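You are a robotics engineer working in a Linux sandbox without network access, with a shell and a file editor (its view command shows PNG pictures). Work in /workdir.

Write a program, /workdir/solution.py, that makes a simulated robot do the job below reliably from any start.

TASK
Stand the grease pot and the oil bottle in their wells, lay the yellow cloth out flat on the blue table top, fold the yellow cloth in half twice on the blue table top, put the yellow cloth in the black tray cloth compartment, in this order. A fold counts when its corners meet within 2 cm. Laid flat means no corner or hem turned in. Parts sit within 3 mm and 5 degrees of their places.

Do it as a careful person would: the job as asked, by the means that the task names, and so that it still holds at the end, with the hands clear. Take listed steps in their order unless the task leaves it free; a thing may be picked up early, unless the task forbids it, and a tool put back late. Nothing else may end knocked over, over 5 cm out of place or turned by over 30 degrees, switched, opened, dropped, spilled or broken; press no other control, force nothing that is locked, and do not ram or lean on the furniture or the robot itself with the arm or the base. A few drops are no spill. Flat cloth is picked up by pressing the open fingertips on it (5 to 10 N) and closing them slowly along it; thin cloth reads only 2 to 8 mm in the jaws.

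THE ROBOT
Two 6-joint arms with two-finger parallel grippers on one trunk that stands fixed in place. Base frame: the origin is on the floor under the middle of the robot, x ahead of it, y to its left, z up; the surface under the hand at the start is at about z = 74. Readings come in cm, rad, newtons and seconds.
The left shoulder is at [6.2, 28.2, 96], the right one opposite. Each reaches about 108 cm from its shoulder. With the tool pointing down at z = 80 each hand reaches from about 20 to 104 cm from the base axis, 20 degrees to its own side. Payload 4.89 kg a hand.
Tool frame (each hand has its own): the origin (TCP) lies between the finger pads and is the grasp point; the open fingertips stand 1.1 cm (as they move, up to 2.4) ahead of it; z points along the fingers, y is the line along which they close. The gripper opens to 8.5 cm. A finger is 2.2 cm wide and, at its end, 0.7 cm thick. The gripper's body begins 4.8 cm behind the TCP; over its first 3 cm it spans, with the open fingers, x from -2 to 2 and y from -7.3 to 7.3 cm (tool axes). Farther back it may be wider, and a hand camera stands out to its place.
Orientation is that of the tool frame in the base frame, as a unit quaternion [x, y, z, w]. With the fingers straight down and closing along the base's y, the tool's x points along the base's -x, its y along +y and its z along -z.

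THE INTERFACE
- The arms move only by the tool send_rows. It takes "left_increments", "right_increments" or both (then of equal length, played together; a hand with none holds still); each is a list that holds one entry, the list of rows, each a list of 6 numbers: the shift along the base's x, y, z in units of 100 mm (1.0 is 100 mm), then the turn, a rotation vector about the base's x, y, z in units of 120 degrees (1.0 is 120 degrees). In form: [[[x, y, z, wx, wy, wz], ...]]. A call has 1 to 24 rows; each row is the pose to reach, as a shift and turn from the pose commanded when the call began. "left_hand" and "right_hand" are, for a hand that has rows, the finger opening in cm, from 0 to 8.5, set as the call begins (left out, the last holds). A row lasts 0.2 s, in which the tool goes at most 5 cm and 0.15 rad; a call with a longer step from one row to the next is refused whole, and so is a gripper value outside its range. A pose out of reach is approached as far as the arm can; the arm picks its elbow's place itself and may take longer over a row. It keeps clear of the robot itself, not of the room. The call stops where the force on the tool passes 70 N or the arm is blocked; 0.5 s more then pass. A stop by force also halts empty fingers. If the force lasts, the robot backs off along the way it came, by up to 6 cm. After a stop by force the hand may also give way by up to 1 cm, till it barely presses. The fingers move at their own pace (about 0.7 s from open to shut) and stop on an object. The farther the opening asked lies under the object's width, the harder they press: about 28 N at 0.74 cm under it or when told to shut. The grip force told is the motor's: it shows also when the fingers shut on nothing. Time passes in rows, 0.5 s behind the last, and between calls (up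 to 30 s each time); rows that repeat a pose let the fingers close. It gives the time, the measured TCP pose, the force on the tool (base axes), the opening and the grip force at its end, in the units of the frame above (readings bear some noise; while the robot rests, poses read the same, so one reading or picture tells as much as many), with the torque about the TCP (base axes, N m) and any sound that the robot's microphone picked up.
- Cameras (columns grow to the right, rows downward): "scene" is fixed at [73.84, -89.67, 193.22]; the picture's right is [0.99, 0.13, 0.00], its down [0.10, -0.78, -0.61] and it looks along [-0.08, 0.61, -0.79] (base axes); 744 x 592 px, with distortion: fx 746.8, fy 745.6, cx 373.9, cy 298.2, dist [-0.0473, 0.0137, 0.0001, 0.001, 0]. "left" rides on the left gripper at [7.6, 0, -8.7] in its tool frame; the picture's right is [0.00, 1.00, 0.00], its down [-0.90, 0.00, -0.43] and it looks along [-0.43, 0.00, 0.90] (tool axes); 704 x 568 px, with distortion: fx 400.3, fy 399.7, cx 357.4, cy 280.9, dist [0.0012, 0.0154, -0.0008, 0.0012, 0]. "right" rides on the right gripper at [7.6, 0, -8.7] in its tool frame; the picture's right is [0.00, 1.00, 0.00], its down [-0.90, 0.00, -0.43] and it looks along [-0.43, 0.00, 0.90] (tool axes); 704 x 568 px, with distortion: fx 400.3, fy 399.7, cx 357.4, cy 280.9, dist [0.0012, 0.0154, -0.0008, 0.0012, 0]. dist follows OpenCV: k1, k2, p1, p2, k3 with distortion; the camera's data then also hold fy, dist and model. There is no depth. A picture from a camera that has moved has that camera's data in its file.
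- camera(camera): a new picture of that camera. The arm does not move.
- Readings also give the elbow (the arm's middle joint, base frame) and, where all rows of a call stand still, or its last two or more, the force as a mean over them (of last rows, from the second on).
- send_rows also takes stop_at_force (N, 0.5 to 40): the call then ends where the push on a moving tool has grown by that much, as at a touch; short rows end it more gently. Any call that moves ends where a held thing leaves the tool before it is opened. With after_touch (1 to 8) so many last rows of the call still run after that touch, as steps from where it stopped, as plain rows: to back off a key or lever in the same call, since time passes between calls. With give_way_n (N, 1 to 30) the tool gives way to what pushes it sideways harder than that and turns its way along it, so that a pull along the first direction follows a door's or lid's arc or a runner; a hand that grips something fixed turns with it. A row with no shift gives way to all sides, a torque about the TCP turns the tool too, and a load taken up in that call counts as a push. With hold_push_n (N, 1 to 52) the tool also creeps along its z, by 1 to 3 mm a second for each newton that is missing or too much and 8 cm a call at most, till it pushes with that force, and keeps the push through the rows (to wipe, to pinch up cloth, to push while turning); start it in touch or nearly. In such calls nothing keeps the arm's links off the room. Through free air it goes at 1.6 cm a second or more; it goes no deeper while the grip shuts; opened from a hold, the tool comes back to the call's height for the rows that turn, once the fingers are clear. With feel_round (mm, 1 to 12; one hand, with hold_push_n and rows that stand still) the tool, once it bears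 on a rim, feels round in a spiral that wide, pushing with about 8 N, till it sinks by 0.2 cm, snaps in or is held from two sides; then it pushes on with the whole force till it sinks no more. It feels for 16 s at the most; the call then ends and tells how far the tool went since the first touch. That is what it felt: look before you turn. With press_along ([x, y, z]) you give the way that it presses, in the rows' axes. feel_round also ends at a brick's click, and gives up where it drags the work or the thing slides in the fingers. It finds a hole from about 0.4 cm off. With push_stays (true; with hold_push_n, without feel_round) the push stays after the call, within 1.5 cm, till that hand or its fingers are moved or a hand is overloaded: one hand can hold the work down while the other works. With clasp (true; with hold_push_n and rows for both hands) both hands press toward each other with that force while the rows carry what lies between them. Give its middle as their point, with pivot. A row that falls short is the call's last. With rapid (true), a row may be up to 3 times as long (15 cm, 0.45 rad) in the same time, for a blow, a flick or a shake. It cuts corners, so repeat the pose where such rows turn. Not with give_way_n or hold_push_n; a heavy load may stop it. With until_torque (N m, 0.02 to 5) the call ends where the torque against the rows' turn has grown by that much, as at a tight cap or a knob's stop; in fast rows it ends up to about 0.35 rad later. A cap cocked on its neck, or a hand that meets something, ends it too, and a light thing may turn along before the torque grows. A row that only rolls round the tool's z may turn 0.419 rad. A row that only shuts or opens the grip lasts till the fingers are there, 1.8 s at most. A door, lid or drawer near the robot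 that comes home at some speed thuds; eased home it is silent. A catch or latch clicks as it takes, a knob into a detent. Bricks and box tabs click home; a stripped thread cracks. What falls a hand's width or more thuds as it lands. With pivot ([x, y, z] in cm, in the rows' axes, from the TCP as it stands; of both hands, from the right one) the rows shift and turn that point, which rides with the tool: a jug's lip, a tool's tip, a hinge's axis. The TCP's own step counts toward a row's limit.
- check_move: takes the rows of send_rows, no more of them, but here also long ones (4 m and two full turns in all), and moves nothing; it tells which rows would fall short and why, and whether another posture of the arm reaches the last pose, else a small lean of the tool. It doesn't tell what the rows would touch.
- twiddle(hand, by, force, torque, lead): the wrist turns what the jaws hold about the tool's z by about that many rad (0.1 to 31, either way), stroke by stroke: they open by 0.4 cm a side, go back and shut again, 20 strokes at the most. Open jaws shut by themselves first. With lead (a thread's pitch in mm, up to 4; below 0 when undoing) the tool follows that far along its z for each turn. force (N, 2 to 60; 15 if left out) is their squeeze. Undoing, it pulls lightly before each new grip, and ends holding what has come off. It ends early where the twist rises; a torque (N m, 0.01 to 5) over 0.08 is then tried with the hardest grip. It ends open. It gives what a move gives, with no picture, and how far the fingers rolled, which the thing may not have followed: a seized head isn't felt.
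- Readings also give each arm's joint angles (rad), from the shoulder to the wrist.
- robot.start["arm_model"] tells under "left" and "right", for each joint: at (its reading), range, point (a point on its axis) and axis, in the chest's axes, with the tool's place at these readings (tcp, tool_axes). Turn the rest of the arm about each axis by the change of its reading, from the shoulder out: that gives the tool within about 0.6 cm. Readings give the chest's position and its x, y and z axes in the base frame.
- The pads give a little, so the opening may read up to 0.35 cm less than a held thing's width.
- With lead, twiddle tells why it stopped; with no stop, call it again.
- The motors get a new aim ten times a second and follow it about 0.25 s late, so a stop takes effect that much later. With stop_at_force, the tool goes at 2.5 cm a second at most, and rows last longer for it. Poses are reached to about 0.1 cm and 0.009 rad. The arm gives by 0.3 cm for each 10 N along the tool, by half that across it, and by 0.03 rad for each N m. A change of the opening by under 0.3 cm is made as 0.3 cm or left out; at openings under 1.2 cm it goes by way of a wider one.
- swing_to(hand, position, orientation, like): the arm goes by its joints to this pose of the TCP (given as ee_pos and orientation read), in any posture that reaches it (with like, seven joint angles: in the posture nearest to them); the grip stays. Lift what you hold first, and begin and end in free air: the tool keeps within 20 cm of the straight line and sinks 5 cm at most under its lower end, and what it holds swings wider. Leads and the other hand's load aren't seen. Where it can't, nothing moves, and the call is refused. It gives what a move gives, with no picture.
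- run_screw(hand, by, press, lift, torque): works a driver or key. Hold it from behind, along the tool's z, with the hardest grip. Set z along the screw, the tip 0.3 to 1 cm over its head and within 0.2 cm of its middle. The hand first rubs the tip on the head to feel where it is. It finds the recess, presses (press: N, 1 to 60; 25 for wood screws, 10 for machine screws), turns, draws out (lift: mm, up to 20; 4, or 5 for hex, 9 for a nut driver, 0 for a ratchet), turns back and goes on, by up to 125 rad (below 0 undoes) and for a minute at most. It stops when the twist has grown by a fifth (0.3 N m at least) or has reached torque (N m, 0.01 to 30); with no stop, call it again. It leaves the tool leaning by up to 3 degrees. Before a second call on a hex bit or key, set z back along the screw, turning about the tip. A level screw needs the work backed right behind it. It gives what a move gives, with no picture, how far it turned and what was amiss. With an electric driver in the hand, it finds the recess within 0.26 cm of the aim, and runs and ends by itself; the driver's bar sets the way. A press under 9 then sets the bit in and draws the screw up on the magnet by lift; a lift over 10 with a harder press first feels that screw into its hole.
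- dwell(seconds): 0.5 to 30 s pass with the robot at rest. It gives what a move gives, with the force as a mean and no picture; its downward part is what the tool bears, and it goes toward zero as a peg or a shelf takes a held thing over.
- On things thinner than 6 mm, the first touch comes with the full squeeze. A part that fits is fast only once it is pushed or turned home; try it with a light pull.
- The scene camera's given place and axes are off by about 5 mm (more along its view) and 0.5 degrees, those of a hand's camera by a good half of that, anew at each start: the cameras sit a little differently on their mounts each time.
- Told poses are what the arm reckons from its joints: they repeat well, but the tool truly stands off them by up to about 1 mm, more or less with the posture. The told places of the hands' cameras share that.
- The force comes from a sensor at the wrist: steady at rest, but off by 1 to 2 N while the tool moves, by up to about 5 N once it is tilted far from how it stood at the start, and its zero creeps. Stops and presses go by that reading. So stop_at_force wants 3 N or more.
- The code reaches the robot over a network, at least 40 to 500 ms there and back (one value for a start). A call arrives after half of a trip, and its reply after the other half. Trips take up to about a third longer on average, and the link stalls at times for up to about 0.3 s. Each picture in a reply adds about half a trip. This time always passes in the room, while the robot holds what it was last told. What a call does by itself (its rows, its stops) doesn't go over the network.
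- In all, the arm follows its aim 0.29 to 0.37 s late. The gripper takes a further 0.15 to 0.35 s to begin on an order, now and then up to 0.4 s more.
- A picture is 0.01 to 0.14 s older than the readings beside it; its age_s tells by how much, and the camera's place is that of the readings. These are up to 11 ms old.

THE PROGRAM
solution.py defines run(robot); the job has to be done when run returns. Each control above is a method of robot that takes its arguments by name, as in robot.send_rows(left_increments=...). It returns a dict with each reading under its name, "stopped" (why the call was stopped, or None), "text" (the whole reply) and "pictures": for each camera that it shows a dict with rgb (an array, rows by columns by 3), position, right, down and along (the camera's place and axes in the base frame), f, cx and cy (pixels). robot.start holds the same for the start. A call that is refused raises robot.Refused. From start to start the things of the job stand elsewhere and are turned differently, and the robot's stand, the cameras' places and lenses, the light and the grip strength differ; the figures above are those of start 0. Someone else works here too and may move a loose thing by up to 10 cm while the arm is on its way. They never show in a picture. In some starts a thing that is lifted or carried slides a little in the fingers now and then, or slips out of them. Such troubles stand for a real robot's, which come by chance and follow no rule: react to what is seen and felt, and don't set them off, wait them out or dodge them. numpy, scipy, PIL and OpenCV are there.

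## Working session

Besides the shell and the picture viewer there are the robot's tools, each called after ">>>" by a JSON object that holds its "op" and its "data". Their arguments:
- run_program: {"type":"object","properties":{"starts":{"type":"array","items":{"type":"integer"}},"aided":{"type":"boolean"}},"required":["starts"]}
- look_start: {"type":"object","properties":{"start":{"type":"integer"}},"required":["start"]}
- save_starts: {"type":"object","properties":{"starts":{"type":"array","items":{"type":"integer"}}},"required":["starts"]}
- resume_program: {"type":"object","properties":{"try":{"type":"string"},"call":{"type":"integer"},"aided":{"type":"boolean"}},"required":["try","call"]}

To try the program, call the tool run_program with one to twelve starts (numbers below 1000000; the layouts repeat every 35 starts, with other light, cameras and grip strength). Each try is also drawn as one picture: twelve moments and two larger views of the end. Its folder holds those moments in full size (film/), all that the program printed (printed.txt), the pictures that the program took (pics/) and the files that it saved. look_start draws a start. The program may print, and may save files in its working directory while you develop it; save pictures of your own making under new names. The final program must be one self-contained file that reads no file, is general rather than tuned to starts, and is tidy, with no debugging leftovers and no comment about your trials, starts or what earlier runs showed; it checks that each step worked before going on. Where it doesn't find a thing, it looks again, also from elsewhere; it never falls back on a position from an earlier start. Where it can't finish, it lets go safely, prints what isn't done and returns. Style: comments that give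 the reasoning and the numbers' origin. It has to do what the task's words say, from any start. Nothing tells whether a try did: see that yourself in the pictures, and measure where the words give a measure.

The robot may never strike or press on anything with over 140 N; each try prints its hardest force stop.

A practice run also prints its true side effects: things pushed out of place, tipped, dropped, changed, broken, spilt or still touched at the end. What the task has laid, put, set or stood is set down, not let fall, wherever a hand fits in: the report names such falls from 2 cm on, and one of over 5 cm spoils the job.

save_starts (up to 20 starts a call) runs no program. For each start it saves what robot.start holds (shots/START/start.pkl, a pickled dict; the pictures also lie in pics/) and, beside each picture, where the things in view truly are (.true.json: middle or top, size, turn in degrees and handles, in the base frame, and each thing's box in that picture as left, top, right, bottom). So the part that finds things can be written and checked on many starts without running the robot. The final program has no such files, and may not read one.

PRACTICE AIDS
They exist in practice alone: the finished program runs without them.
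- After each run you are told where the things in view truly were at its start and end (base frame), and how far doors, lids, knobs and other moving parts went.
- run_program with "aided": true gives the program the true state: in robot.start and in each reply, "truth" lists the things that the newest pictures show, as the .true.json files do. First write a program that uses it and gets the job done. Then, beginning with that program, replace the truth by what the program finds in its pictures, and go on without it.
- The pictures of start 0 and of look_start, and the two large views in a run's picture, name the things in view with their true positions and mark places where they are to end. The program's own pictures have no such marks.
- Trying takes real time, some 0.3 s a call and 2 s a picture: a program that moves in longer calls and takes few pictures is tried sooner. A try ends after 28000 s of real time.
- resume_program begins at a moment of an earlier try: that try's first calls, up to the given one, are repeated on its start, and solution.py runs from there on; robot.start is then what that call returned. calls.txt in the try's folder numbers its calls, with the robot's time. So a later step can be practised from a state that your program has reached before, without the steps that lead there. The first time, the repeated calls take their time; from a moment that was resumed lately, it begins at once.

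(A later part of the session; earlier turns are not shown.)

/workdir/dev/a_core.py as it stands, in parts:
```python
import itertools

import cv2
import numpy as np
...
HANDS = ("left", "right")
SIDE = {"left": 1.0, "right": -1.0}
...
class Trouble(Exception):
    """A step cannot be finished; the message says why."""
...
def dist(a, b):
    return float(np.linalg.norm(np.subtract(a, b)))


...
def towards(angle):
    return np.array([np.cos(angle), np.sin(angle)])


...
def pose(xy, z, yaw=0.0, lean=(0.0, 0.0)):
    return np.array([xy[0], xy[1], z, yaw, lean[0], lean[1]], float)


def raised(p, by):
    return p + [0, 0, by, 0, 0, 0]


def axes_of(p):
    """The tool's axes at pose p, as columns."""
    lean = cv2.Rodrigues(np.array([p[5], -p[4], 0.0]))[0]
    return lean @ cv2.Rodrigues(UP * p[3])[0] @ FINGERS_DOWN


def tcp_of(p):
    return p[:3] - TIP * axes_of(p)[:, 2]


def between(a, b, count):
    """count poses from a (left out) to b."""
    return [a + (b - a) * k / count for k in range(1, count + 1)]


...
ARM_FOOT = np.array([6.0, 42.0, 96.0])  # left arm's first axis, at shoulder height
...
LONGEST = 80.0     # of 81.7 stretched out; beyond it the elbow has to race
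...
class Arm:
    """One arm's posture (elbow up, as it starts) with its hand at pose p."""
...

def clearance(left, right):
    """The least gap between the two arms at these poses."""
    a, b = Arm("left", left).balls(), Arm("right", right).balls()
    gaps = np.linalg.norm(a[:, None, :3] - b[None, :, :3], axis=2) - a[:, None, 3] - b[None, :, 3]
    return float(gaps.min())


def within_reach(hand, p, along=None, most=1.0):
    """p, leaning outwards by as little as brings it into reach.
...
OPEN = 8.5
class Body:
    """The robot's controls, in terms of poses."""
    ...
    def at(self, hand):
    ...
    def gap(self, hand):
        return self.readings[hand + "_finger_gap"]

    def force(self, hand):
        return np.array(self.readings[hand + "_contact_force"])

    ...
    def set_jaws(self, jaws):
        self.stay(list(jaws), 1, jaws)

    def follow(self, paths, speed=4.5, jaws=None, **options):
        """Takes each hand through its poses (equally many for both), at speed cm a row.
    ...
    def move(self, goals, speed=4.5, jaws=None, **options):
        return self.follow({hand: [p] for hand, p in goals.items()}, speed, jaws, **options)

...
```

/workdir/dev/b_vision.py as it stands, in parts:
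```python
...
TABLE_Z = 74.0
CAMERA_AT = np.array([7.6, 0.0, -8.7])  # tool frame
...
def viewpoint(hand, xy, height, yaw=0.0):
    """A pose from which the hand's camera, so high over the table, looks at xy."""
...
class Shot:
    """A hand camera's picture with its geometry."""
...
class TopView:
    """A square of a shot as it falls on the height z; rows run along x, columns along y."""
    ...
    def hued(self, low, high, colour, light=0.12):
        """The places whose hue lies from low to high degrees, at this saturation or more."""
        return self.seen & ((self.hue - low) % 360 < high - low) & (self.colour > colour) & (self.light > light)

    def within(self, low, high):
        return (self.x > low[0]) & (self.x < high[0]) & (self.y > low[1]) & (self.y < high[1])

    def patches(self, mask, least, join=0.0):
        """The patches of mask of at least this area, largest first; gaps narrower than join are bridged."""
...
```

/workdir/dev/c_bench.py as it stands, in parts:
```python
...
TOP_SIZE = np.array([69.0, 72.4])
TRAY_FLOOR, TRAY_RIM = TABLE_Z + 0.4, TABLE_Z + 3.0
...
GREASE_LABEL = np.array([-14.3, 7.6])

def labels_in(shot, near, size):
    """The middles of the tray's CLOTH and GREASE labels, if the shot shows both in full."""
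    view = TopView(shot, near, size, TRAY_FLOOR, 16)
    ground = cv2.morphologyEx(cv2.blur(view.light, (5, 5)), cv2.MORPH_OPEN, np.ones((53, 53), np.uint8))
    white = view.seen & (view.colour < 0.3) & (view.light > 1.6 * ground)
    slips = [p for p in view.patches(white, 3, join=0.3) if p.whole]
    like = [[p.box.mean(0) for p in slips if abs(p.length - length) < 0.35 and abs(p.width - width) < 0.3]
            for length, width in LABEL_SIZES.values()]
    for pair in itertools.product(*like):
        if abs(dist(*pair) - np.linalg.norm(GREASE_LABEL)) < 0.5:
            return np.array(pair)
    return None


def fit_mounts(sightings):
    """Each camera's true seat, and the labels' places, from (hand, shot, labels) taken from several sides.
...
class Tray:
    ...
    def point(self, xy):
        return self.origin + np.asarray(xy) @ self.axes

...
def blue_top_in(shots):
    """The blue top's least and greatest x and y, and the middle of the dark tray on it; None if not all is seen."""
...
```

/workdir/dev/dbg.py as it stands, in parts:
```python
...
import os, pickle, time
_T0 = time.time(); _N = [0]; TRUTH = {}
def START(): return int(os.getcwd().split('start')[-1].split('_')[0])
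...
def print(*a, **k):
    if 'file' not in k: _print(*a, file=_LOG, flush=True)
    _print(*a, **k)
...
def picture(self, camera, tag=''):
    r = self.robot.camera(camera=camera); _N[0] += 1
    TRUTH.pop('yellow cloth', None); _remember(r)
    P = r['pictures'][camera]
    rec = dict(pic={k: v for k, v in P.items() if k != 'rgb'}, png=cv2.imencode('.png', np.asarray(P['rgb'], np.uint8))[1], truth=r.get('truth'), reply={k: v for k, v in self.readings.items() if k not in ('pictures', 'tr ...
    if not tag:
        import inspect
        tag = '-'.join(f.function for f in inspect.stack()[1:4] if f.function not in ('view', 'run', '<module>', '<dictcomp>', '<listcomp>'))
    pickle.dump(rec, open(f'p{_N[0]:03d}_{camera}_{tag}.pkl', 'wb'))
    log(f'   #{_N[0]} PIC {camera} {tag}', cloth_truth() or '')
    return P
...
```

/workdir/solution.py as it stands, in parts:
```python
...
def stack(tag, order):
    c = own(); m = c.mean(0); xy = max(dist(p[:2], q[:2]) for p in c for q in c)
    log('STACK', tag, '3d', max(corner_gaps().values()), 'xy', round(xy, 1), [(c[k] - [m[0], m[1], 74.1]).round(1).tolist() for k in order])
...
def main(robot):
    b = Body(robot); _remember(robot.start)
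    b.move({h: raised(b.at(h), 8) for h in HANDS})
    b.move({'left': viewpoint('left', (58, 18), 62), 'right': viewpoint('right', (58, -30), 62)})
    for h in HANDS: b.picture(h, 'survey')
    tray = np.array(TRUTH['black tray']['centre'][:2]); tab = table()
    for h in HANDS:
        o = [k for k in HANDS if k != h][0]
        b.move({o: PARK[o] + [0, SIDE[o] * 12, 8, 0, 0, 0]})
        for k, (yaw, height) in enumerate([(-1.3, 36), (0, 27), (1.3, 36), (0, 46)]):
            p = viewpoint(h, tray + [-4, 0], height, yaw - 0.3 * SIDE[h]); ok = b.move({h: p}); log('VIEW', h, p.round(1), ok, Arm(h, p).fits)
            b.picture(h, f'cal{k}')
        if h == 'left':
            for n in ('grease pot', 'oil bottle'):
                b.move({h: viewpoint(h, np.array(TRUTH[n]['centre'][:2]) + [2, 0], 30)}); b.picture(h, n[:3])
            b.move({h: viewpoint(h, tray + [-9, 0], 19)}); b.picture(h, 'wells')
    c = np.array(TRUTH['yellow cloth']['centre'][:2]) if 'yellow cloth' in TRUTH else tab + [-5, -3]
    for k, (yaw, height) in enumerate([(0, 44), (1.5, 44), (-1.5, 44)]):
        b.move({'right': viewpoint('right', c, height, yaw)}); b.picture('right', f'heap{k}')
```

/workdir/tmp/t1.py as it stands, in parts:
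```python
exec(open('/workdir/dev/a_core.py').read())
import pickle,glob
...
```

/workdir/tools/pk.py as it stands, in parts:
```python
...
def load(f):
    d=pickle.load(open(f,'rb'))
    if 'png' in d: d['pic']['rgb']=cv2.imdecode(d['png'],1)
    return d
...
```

View /workdir/tmp/m.jpg

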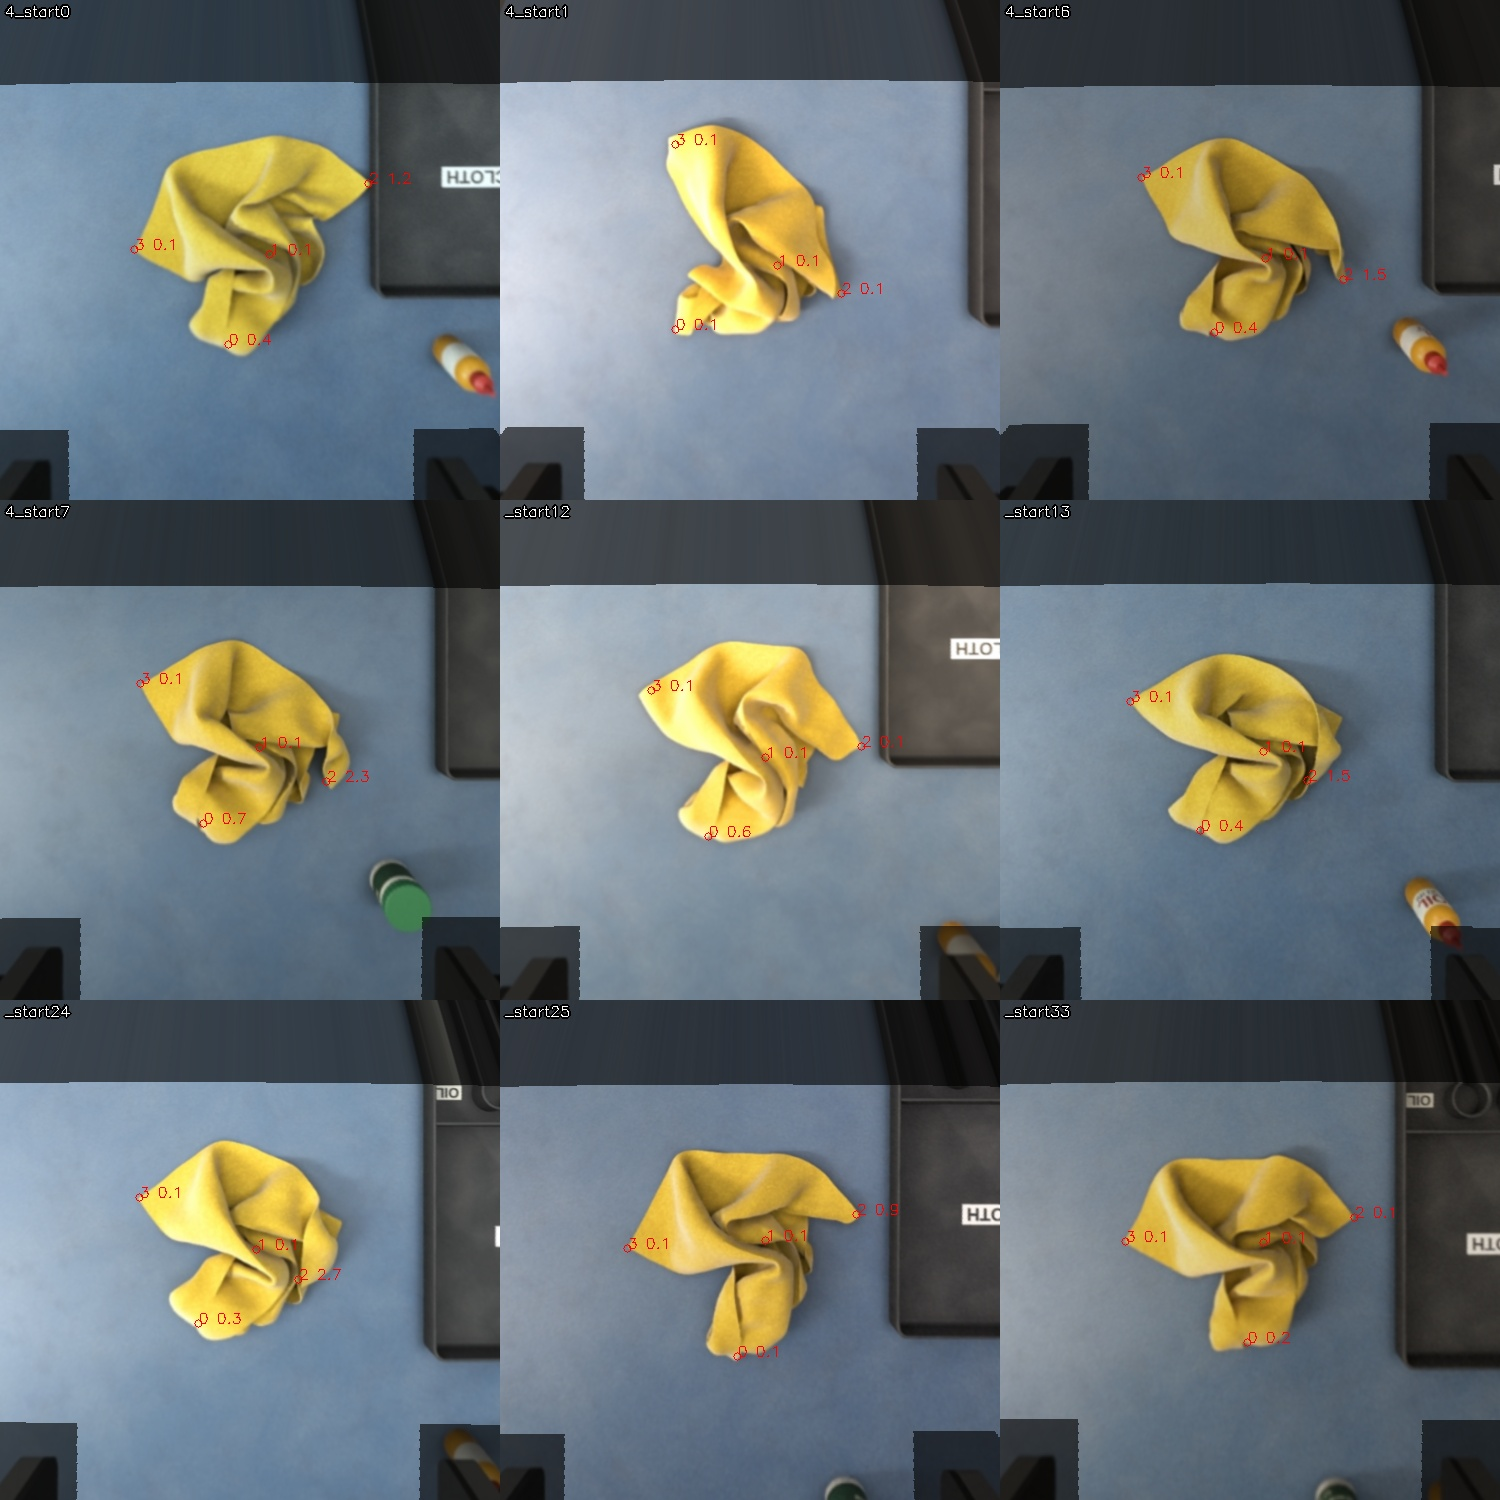

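View /workdir/start0/pics/000_scene.png

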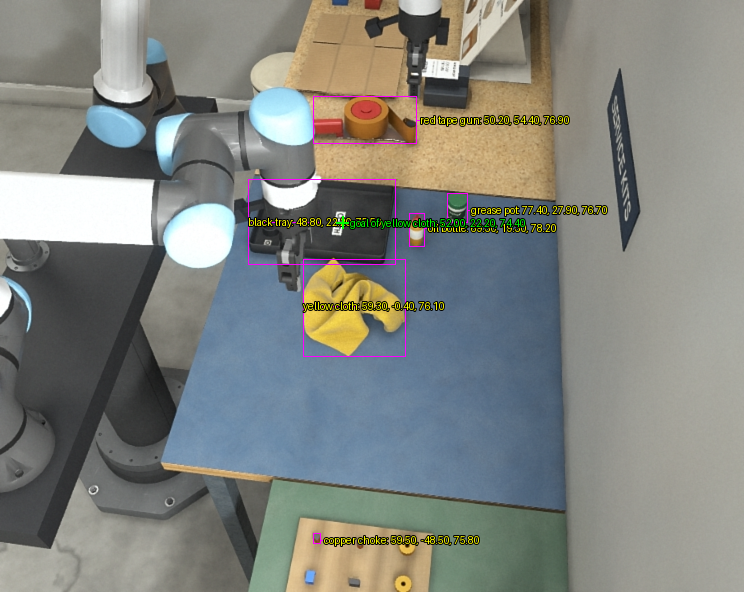

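```bash
cd /workdir && python3 - <<'EOF'
s=open('dev/c_bench.py').read()
s=s.replace('def labels_in(shot, near, size):','def labels_in(shot, near, size=44):')
s+='''

# Out of the other arm's way and of its camera's sight.
PARK = {hand: pose((35, 52 * SIDE[hand]), TABLE_Z + 38, 0.3 * SIDE[hand]) for hand in HANDS}
TRAVEL_Z = TABLE_Z + 12  # over the tallest thing on the top, the bottle in its well


def other(hand):
    return HANDS[hand == "left"]


class Bench:
    """What the robot knows of the room, and the moves through free air that depend on it."""

    def __init__(self, body):
        self.body = body
        self.mounts = {hand: np.zeros(6) for hand in HANDS}
        self.low = self.high = self.tray = None
        self.posts = {}  # upright things by name: (xy, radius, top)

    def room(self, hand, p, gap=None, but=None):
        """The least gap between an arm at pose p and the room; with gap, its fingers count too."""
        balls = Arm(hand, p).balls()
        least = min(np.min(self.high[0] - balls[:, 0] - balls[:, 3]), np.min(balls[:, 2] - balls[:, 3] - TABLE_Z))
        if gap is not None:
            balls = np.vstack([balls, fingers_at(p, gap)])
        blocks = [(np.linalg.norm(balls[:, :2] - xy, axis=1) - radius, top)
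                  for name, (xy, radius, top) in self.posts.items() if name != but]
        for aside, top in blocks + [(self.tray.clearance(balls[:, :2]), TRAY_RIM)]:
            least = min(least, np.min(np.hypot(np.maximum(aside, 0), np.maximum(balls[:, 2] - top, 0)) - balls[:, 3]))
        return float(least)

    def ways_to(self, goals):
        """Each hand's poses up, across and down to its goal, and the least gap between the arms on the way."""
        ways = {}
        for hand in HANDS:
            now = self.body.at(hand)
            ends = [raised(p, max(TRAVEL_Z - p[2], 0)) for p in (now, goals.get(hand, now))]
            across = [within_reach(hand, p) for p in between(*ends, 8)[:-1]]
            ways[hand] = [ends[0], *across, ends[1], goals[hand]] if hand in goals else [now] * 10
        return {hand: ways[hand] for hand in goals}, min(map(clearance, ways["left"], ways["right"]))

    def travel(self, goals, jaws=None):
        """Takes empty hands to their goals. Where the arms would meet, they first go aside."""
        if self.ways_to(goals)[1] < 1.5:
            for hand in sorted(HANDS, key=lambda hand: hand in goals):
                if hand not in goals or self.ways_to(goals)[1] < 1.5:
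                    self.body.follow(self.ways_to({hand: PARK[hand]})[0])
        if not self.body.follow(self.ways_to(goals)[0], jaws=jaws) and not self.body.move(goals, 2, jaws):
            raise Trouble("an arm is held up on its way")

    def shoot(self, hand):
        return Shot(self.body.picture(hand), self.body.at(hand), self.body.gap(hand), self.mounts[hand])

    def look(self, hand, xy, height, yaw=0.0):
        self.travel({hand: viewpoint(hand, xy, height, yaw), other(hand): PARK[other(hand)]}, {hand: OPEN})
        return self.shoot(hand)

    def nearer(self, xy):
        return min(HANDS, key=lambda hand: dist(xy, ARM_FOOT[:2] * [1, SIDE[hand]]))

    def survey(self):
        """Finds the blue top from high up, with more views till all of it is seen; gives the tray's rough middle."""
        shots = []
        for x, spread in ((48, 24), (62, 24), (40, 36), (70, 36)):
            self.travel({hand: viewpoint(hand, (x, spread * SIDE[hand] - 6), 62) for hand in HANDS}, dict.fromkeys(HANDS, OPEN))
            shots += [self.shoot(hand) for hand in HANDS]
            found = blue_top_in(shots)
            if found:
                self.low, self.high, tray_middle = found
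                return tray_middle
        raise Trouble("the blue top with the tray is not to be seen")

    def calibrate(self):
        """Fits the cameras' seats to the tray's labels, seen from several sides and heights."""
        for _ in range(3):
            near, sightings = self.survey(), []
            for hand in HANDS:
                bearing = Arm(hand, pose(near, TRAVEL_Z)).bearing
                for turn, height in ((-1.9, 34), (-0.8, 46), (0.0, 30), (0.9, 42), (1.9, 32)):
                    shot = self.look(hand, near, height, bearing + turn)
                    labels = labels_in(shot, near)
                    if labels is not None:
                        near = labels.mean(0)
                        sightings.append((hand, shot, labels))
            if all(sum(seen[0] == hand for seen in sightings) >= 3 for hand in HANDS):
                mounts, labels, worst = fit_mounts(sightings)
                log('CALIB', len(sightings), labels.round(2).tolist(), round(worst, 2), self.low.round(1), self.high.round(1))  # DEV
                if worst < 0.25:  # else the tray was moved meanwhile
                    self.mounts, self.tray = mounts, Tray(labels)
                    return
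        raise Trouble("the tray's labels are not to be made out")

    def find_tray(self, hand, yaw=0.0):
        """Measures the tray anew, since it stands loose; gives the shot."""
        near = self.tray.point(GREASE_LABEL / 2)
        for height, turn in ((30, 0), (42, 0), (48, 1.0), (48, -1.0)):
            shot = self.look(hand, near, height, turn or yaw)
            labels = labels_in(shot, near)
            if labels is not None:
                self.tray = Tray(labels)
                return shot
            if height == 42:
                near = self.survey()
        raise Trouble("the tray's labels are not to be made out")
'''
open('dev/c_bench.py','w').write(s)
s=open('dev/a_core.py').read()
s=s.replace('''def clearance(left, right):''','''def fingers_at(p, gap):
    """The two fingers as rows of (x, y, z, radius); they thicken towards the knuckles."""
    tool = axes_of(p)
    return np.array([[*(p[:3] + tool @ [0, side * (gap / 2 + out), -back]), radius]
                     for side in (-1, 1) for out, back, radius in ((0.1, 1.2, 1.1), (0.3, 3, 1.2), (1.2, 5, 1.7))])


def clearance(left, right):''')
s=s.replace("import itertools\n","import itertools\nfrom typing import NamedTuple\n")
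s=s.replace('''    def force(self, hand):''','''    def squeeze(self, hand):
        return self.readings[hand + "_grasp_force"]

    def force(self, hand):''')
open('dev/a_core.py','w').write(s)
EOF
cat > dev/d_parts.py <<'EOF'


# ---------------------------------------------------------------------------
# The grease pot and the oil bottle. Both are round, so each is found by the
# coloured mark on its top (lid, nozzle) and may be gripped from any side.
# ---------------------------------------------------------------------------

class Part(NamedTuple):
    name: str
    width: float
    height: float
    mark: tuple        # hue from, hue to, least saturation, least brightness
    mark_height: float
    mark_width: float
    well: tuple        # in the tray's frame


POT = Part("grease pot", 4.2, 5.4, (95, 165, 0.35, 0.3), 5.4, 4.15, (-14.3, 1.75))
BOTTLE = Part("oil bottle", 3.0, 8.4, (340, 372, 0.5, 0.2), 6.9, 1.55, (-14.3, -4.05))
PARTS = (POT, BOTTLE)
WELL_DEPTH = 1.9
HOLD_HEIGHT = 3.0  # fingertips over a part's foot: they clear the tray's 2.6 cm walls


def part_in(bench, shot, part, near, size):
    """Where the shot shows the part upright, or None."""
    found = []
    for floor in (TABLE_Z, TRAY_FLOOR):
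        view = TopView(shot, near, size, floor + part.mark_height, min(500 / size, 25))
        mask = view.hued(*part.mark) & view.within(bench.low, bench.high)
        for mark in view.patches(mask, 0.5 * part.mark_width**2):
            on_tray = bench.tray.clearance(mark.middle) < 0
            if mark.whole and abs(mark.width - part.mark_width) < 0.5 and on_tray == (floor == TRAY_FLOOR):
                found.append(mark)
    if not found:
        return None
    xy = max(found, key=lambda mark: mark.area).middle
    bench.posts[part.name] = xy, part.width / 2, TRAY_FLOOR + part.height
    return xy


def find_parts(bench):
    """Both parts' places, from one view over the blue top after another."""
    places, middle = {}, (bench.low + bench.high) / 2
    for offset, yaw in (((0, 18), 0), ((-14, 20), 0), ((14, 14), 0.5), ((0, -14), 0), ((-12, 0), -0.8), ((14, -12), 0)):
        shot = bench.look(bench.nearer(middle + offset), middle + offset, 52, yaw)
        for part in PARTS:
            xy = part_in(bench, shot, part, middle + offset, 80)
            if xy is not None:
                places.setdefault(part, xy)
        if len(places) == len(PARTS):
            break
    return places


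def foot_of(bench, xy):
    return TRAY_FLOOR if bench.tray.clearance(xy) < 0 else TABLE_Z


def grip_at(xy, floor, yaw, lean):
    """The pose that holds an upright part standing at xy.

    The fingers lean only about the line along which they close, so the pads
    stay upright; their middle, 1.2 cm behind the tips, lies on the part's axis.
    """
    way = towards(yaw)
    return pose(xy + 1.2 * np.sin(lean) * way, floor + HOLD_HEIGHT + 1.1 * abs(np.sin(lean)), yaw, lean * way)


def carry_way(bench, hand, part, pick, place):
    """The lowest way from pick to over the well that clears everything, or None: a short fall if the part slips."""
    for lift in (4.2, 6.6, 9.8):  # over the tray, the pot, the bottle
        ends = [raised(pick, lift), raised(place, pick[2] + lift - place[2])]
        way = [ends[0], *between(*ends, 12)]
        for k, p in enumerate(way):
            p[4:] = (pick[4:] @ towards(pick[3])) * towards(p[3])  # keeps the part upright
        low_posts = [(xy, radius) for name, (xy, radius, top) in bench.posts.items()
                     if name != part.name and top > TABLE_Z + lift - 0.5]
        if all(Arm(hand, p).fits and bench.room(hand, p, part.width, part.name) > 0.8
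               and all(dist(p[:2], xy) > radius + part.width / 2 + 1.2 for xy, radius in low_posts) for p in way):
            return way
    return None


def plan_carry(bench, part, xy):
    """The hand, the yaws at the part and at the well, and the lean, with the most room and the least lean."""
    well, plans = bench.tray.point(part.well), []
    for hand, quarter, lean in itertools.product(HANDS, (-1, 1), np.arange(-0.6, 0.61, 0.1)):
        yaw_in = bench.tray.turn + quarter * np.pi / 2  # jaws across the row of wells
        place = grip_at(well, TRAY_FLOOR, yaw_in, lean)
        if not Arm(hand, place).fits or bench.room(hand, place, part.width + 0.8, part.name) < 0.4:
            continue
        for yaw in np.arange(-2.4, 2.41, 0.3):
            pick = grip_at(xy, foot_of(bench, xy), yaw, lean)
            if Arm(hand, pick).fits and Arm(hand, pick).stretch < LONGEST - 1.5:
                room = bench.room(hand, pick, part.width + 2.4, part.name)
                cost = 8 * abs(lean) + 0.3 * abs(yaw - yaw_in) + Arm(hand, pick).stretch / 40 - min(room, 2.5)
                if room > 0.2:
                    plans.append((cost, hand, yaw, yaw_in, lean, pick, place))
    for _, hand, yaw, yaw_in, lean, pick, place in sorted(plans, key=lambda plan: plan[0]):
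        if carry_way(bench, hand, part, pick, place):
            return hand, yaw, yaw_in, lean
    raise Trouble(f"the {part.name} cannot be reached")


def holds(body, hand, part):
    return body.squeeze(hand) > 5 and abs(body.gap(hand) - part.width) < 0.5


def let_go(body, hand, part):
    body.set_jaws({hand: part.width + 0.9})
    body.move({hand: raised(body.at(hand), part.height - HOLD_HEIGHT + 2)}, speed=1.5)


def pick_up(bench, hand, part, xy, yaw, lean):
    """Grips the part; gives the pose, or None if the part is not (or no longer) there."""
    body = bench.body
    # From straight above, the mark's height does not matter.
    above = grip_at(xy, TABLE_Z + 10, yaw, lean)
    above[:2] += xy - (tcp_of(above) + axes_of(above) @ CAMERA_AT)[:2]
    bench.travel({hand: within_reach(hand, above)}, {hand: OPEN})
    xy = part_in(bench, bench.shoot(hand), part, xy, 24)
    if xy is None:
        return None
    pick = grip_at(xy, foot_of(bench, xy), yaw, lean)
    over = raised(pick, part.height - HOLD_HEIGHT + 1.5)
    if not Arm(hand, pick).fits or bench.room(hand, pick, part.width + 2.4, part.name) < 0:
        return None
    bench.travel({hand: over})
    still = part_in(bench, bench.shoot(hand), part, xy, 12)
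    log('PART', part.name, xy.round(2), still, TRUTH.get(part.name, {}).get('centre'))  # DEV
    if still is None or dist(still, xy) > 0.7:
        return None
    body.set_jaws({hand: part.width + 2.4})
    if body.move({hand: pick}, speed=0.5, stop_at_force=5):
        body.set_jaws({hand: part.width - 0.5})  # a firm grip that does not squeeze the bottle out
        if holds(body, hand, part):
            return pick
    body.set_jaws({hand: part.width + 2.4})
    body.move({hand: over}, speed=1.5)
    return None


def lower_into_well(body, hand, place):
    """Lowers the held part till it touches. On the well's rim it tries again in a ring round the aim."""
    offsets = [np.zeros(2)] + [radius * towards(k * np.pi / 3) for radius in (0.17, 0.33) for k in (0, 3, 1, 4, 2, 5)]
    for offset in offsets:
        aim = place + [*offset, 0, 0, 0, 0]
        body.move({hand: raised(aim, max(body.at(hand)[2] - aim[2], 0) + 0.3)}, speed=1)
        body.move({hand: raised(aim, -0.5)}, speed=0.3, stop_at_force=4)
        log('LOWER', offset.round(2), round(body.at(hand)[2] - place[2], 2))  # DEV
        if body.at(hand)[2] - place[2] < WELL_DEPTH - 0.5:
            return True
    return False


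def stand_in_well(bench, part):
    body = bench.body
    for _ in range(6):
        xy = find_parts(bench).get(part)
        if xy is None:
            raise Trouble(f"the {part.name} is not to be seen upright on the blue top")
        hand, yaw, yaw_in, lean = plan_carry(bench, part, xy)
        log('PLAN', part.name, hand, np.round([yaw, yaw_in, lean], 2), xy.round(1))  # DEV
        # Seen by the same hand, turned as at the well, so that the camera's last errors cancel.
        bench.find_tray(hand, yaw_in)
        pick = pick_up(bench, hand, part, xy, yaw, lean)
        if pick is None:
            continue
        place = grip_at(bench.tray.point(part.well), TRAY_FLOOR, yaw_in, lean)
        way = carry_way(bench, hand, part, pick, place)
        if way and body.move({hand: way[0]}, speed=1.5) and body.follow({hand: way[1:]}, speed=3) and holds(body, hand, part):
            body.picture(hand, 'carried')  # DEV
            if not lower_into_well(body, hand, place):
                body.follow({hand: way[::-1]}, speed=3)
                body.move({hand: raised(pick, -0.5)}, speed=0.5, stop_at_force=4)
        elif holds(body, hand, part):
            body.move({hand: raised(body.at(hand), -12)}, speed=0.5, stop_at_force=4)
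        let_go(body, hand, part)
        if in_well(bench, hand, part, yaw_in):
            return
    raise Trouble(f"the {part.name} does not go into its well")


def in_well(bench, hand, part, yaw=0.0):
    shot = bench.find_tray(hand, yaw)
    well = bench.tray.point(part.well)
    xy = part_in(bench, shot, part, well, 16)
    log('INWELL', part.name, None if xy is None else (xy - well).round(2), well.round(2), TRUTH.get(part.name, {}).get('centre'))  # DEV
    return xy is not None and dist(xy, well) < 0.45
EOF
cat > dev/t_parts.py <<'EOF'
def run(robot):
    try:
        bench = Bench(Body(robot)); DEV['bench'] = bench
        bench.calibrate()
        for part in PARTS: stand_in_well(bench, part)
        bench.travel(PARK)
    except Exception:
        import traceback; log(traceback.format_exc()); print('EXC', traceback.format_exc()[-120:])
EOF
python3 - <<'EOF'
s=open('/workdir/dev/dbg.py').read()
s=s.replace("TRUTH = {}","TRUTH = {}; DEV = {}")
s=s.replace("    if not tag:","    if 'bench' in DEV and camera in HANDS: rec['mount'] = DEV['bench'].mounts[camera]; rec['bench'] = dict(low=DEV['bench'].low, high=DEV['bench'].high, tray=DEV['bench'].tray and vars(DEV['bench'].tray))\n    if not tag:")
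s=s.replace("inspect.stack()[1:4] if f.function not in ('view',","inspect.stack()[1:5] if f.function not in ('shoot', 'look', 'view',")
open('/workdir/dev/dbg.py','w').write(s)
EOF
cat > build.sh <<'EOF'
#!/bin/bash
# build.sh MAIN : development build
cd /workdir; cat dev/a_core.py dev/b_vision.py dev/c_bench.py dev/d_parts.py $(ls dev/e_cloth.py dev/f_fold.py 2>/dev/null) dev/dbg.py "$@" > solution.py; python3 -m pyflakes solution.py 2>/dev/null | head; python3 -c "compile(open('/workdir/solution.py').read(),'s','exec')"
EOF
chmod +x build.sh; ./build.sh dev/t_parts.py
cat > /tmp/t2.py <<'EOF'
exec(open('/workdir/tools/off.py').read())
import json,time
log=print
for n in range(35):
    T={t['name']:t for f in glob.glob(f'/workdir/shots/{n}/pics/*.true.json') for t in json.load(open(f))['things']}
    if not all(k in T for k in ('black tray','grease pot','oil bottle')): print(n,'missing'); continue
    b=Bench(None); c=np.array(T['black tray']['centre'][:2]); tab=c+[16,-23.5]; b.low,b.high=tab-TOP_SIZE/2,tab+TOP_SIZE/2
    o=c+[3.25,0]; b.tray=Tray(np.array([o,o+GREASE_LABEL]))
    for p in PARTS: b.posts[p.name]=(np.array(T[p.name]['centre'][:2]),p.width/2,74.4+p.height)
    out=[]; t0=time.time()
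    for p in PARTS:
        xy=b.posts[p.name][0]
        try:
            h,y,yi,l=plan_carry(b,p,xy); pk=grip_at(xy,74,y,l); w=carry_way(b,h,p,pk,grip_at(b.tray.point(p.well),74.4,yi,l)); out.append((h[0],*np.round([y,yi,l,w[0][2]-pk[2]],1).tolist()))
        except Trouble as e: out.append(str(e))
        b.posts[p.name]=(b.tray.point(p.well),p.width/2,74.4+p.height)
    print(n,tab.round(0),out,round(time.time()-t0,1))
EOF
python3 /tmp/t2.py
```

```text
0 [65. -1.] [('l', -1.5, -1.6, -0.0, 4.2), ('l', 2.1, 1.6, -0.0, 4.2)] 0.7
1 [ 55. -11.] [('l', -1.5, -1.6, -0.0, 4.2), ('l', -1.5, -1.6, -0.0, 4.2)] 0.8
2 [55. -1.] [('r', -1.5, -1.6, -0.0, 4.2), ('r', -1.5, -1.6, -0.0, 4.2)] 0.7
3 [ 70. -11.] [('l', -1.5, -1.6, -0.0, 4.2), ('l', -1.5, -1.6, -0.0, 4.2)] 0.8
4 [55. -1.] [('r', 2.4, 1.6, -0.0, 4.2), ('r', -1.5, -1.6, -0.0, 4.2)] 0.6
5 [ 75. -11.] [('l', -0.9, -1.6, 0.2, 9.8), ('l', -1.5, -1.6, -0.0, 4.2)] 0.5
6 [60.  4.] [('l', 1.5, 1.6, 0.3, 4.2), ('r', -0.6, -1.6, -0.0, 4.2)] 0.5
7 [80. -6.] [('l', 1.8, 1.6, -0.2, 4.2), ('l', -0.6, -1.6, 0.3, 4.2)] 0.4
8 missing
9 [55. -1.] [('r', -1.5, -1.6, -0.0, 4.2), ('r', -1.5, -1.6, -0.0, 4.2)] 0.6
10 [55. -6.] [('r', -1.5, -1.6, -0.0, 4.2), ('l', -1.5, -1.6, -0.0, 4.2)] 0.7
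11 [60. -6.] [('l', -1.5, -1.6, -0.0, 4.2), ('l', -1.5, -1.6, -0.0, 4.2)] 0.8
12 [70. -6.] [('l', -1.5, -1.6, -0.0, 4.2), ('l', -1.5, -1.6, -0.0, 4.2)] 0.6
13 [ 75. -11.] [('l', -1.5, -1.6, -0.0, 4.2), ('l', -1.5, -1.6, 0.1, 4.2)] 0.6
14 [60. -6.] [('l', -1.5, -1.6, -0.0, 9.8), ('l', -2.4, -1.6, -0.0, 4.2)] 0.7
15 [ 55. -11.] [('l', -1.5, -1.6, -0.0, 4.2), ('r', -1.5, -1.6, -0.0, 4.2)] 0.8
16 [80. -6.] [('l', -1.5, -1.6, -0.0, 4.2), ('l', -0.6, -1.6, 0.3, 4.2)] 0.4
17 [65. -1.] [('l', -1.5, -1.6, -0.0, 4.2), ('l', -1.5, -1.6, -0.0, 4.2)] 0.6
18 [ 55. -11.] [('l', 1.8, 1.6, -0.0, 9.8), ('l', -1.2, -1.6, -0.0, 4.2)] 0.9
19 [65.  4.] [('l', -1.5, -1.6, -0.0, 4.2), ('l', -1.5, -1.6, -0.0, 4.2)] 0.5
20 [70. -6.] [('l', -1.5, -1.6, -0.0, 4.2), ('l', -1.5, -1.6, -0.0, 4.2)] 0.7
21 [55. -6.] [('r', -1.5, -1.6, -0.0, 4.2), ('l', -1.5, -1.6, -0.0, 4.2)] 0.8
22 [75. -1.] [('l', -1.5, -1.6, -0.0, 4.2), ('l', -1.5, -1.6, -0.0, 4.2)] 0.6
23 [ 65. -11.] [('l', -1.5, -1.6, -0.0, 4.2), ('r', -1.5, -1.6, -0.0, 4.2)] 0.7
24 [ 75. -31.] [('l', -1.5, -1.6, -0.0, 4.2), ('r', -1.5, -1.6, -0.0, 4.2)] 0.7
25 [ 55. -31.] [('r', -1.5, -1.6, -0.0, 4.2), ('l', -1.5, -1.6, -0.0, 4.2)] 0.7
26 [ 55. -11.] [('r', -1.5, -1.6, -0.0, 9.8), ('l', -0.0, -1.6, -0.0, 4.2)] 0.9
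27 [55. -6.] [('l', 1.5, 1.6, 0.1, 4.2), ('l', -1.5, -1.6, -0.0, 4.2)] 0.7
28 [60. -6.] [('l', -1.5, -1.6, -0.0, 4.2), ('l', -1.5, -1.6, -0.0, 4.2)] 0.8
29 [55. -1.] [('r', -1.5, -1.6, -0.0, 4.2), ('r', 2.4, 1.6, -0.0, 4.2)] 0.6
30 [ 75. -11.] [('l', -1.5, -1.6, -0.0, 4.2), ('l', -1.5, -1.6, -0.0, 4.2)] 0.8
31 [60.  4.] [('r', -1.5, -1.6, -0.0, 4.2), ('l', 1.5, 1.6, 0.1, 4.2)] 0.5
32 [60. -6.] [('l', -1.5, -1.6, -0.0, 4.2), ('l', -1.5, -1.6, -0.0, 4.2)] 0.7
33 [80.  4.] [('l', -1.2, -1.6, 0.2, 4.2), ('l', -1.5, -1.6, -0.0, 4.2)] 0.4
34 [60. -6.] [('l', -1.5, -1.6, -0.0, 4.2), ('l', -1.5, -1.6, -0.0, 4.2)] 0.8
```

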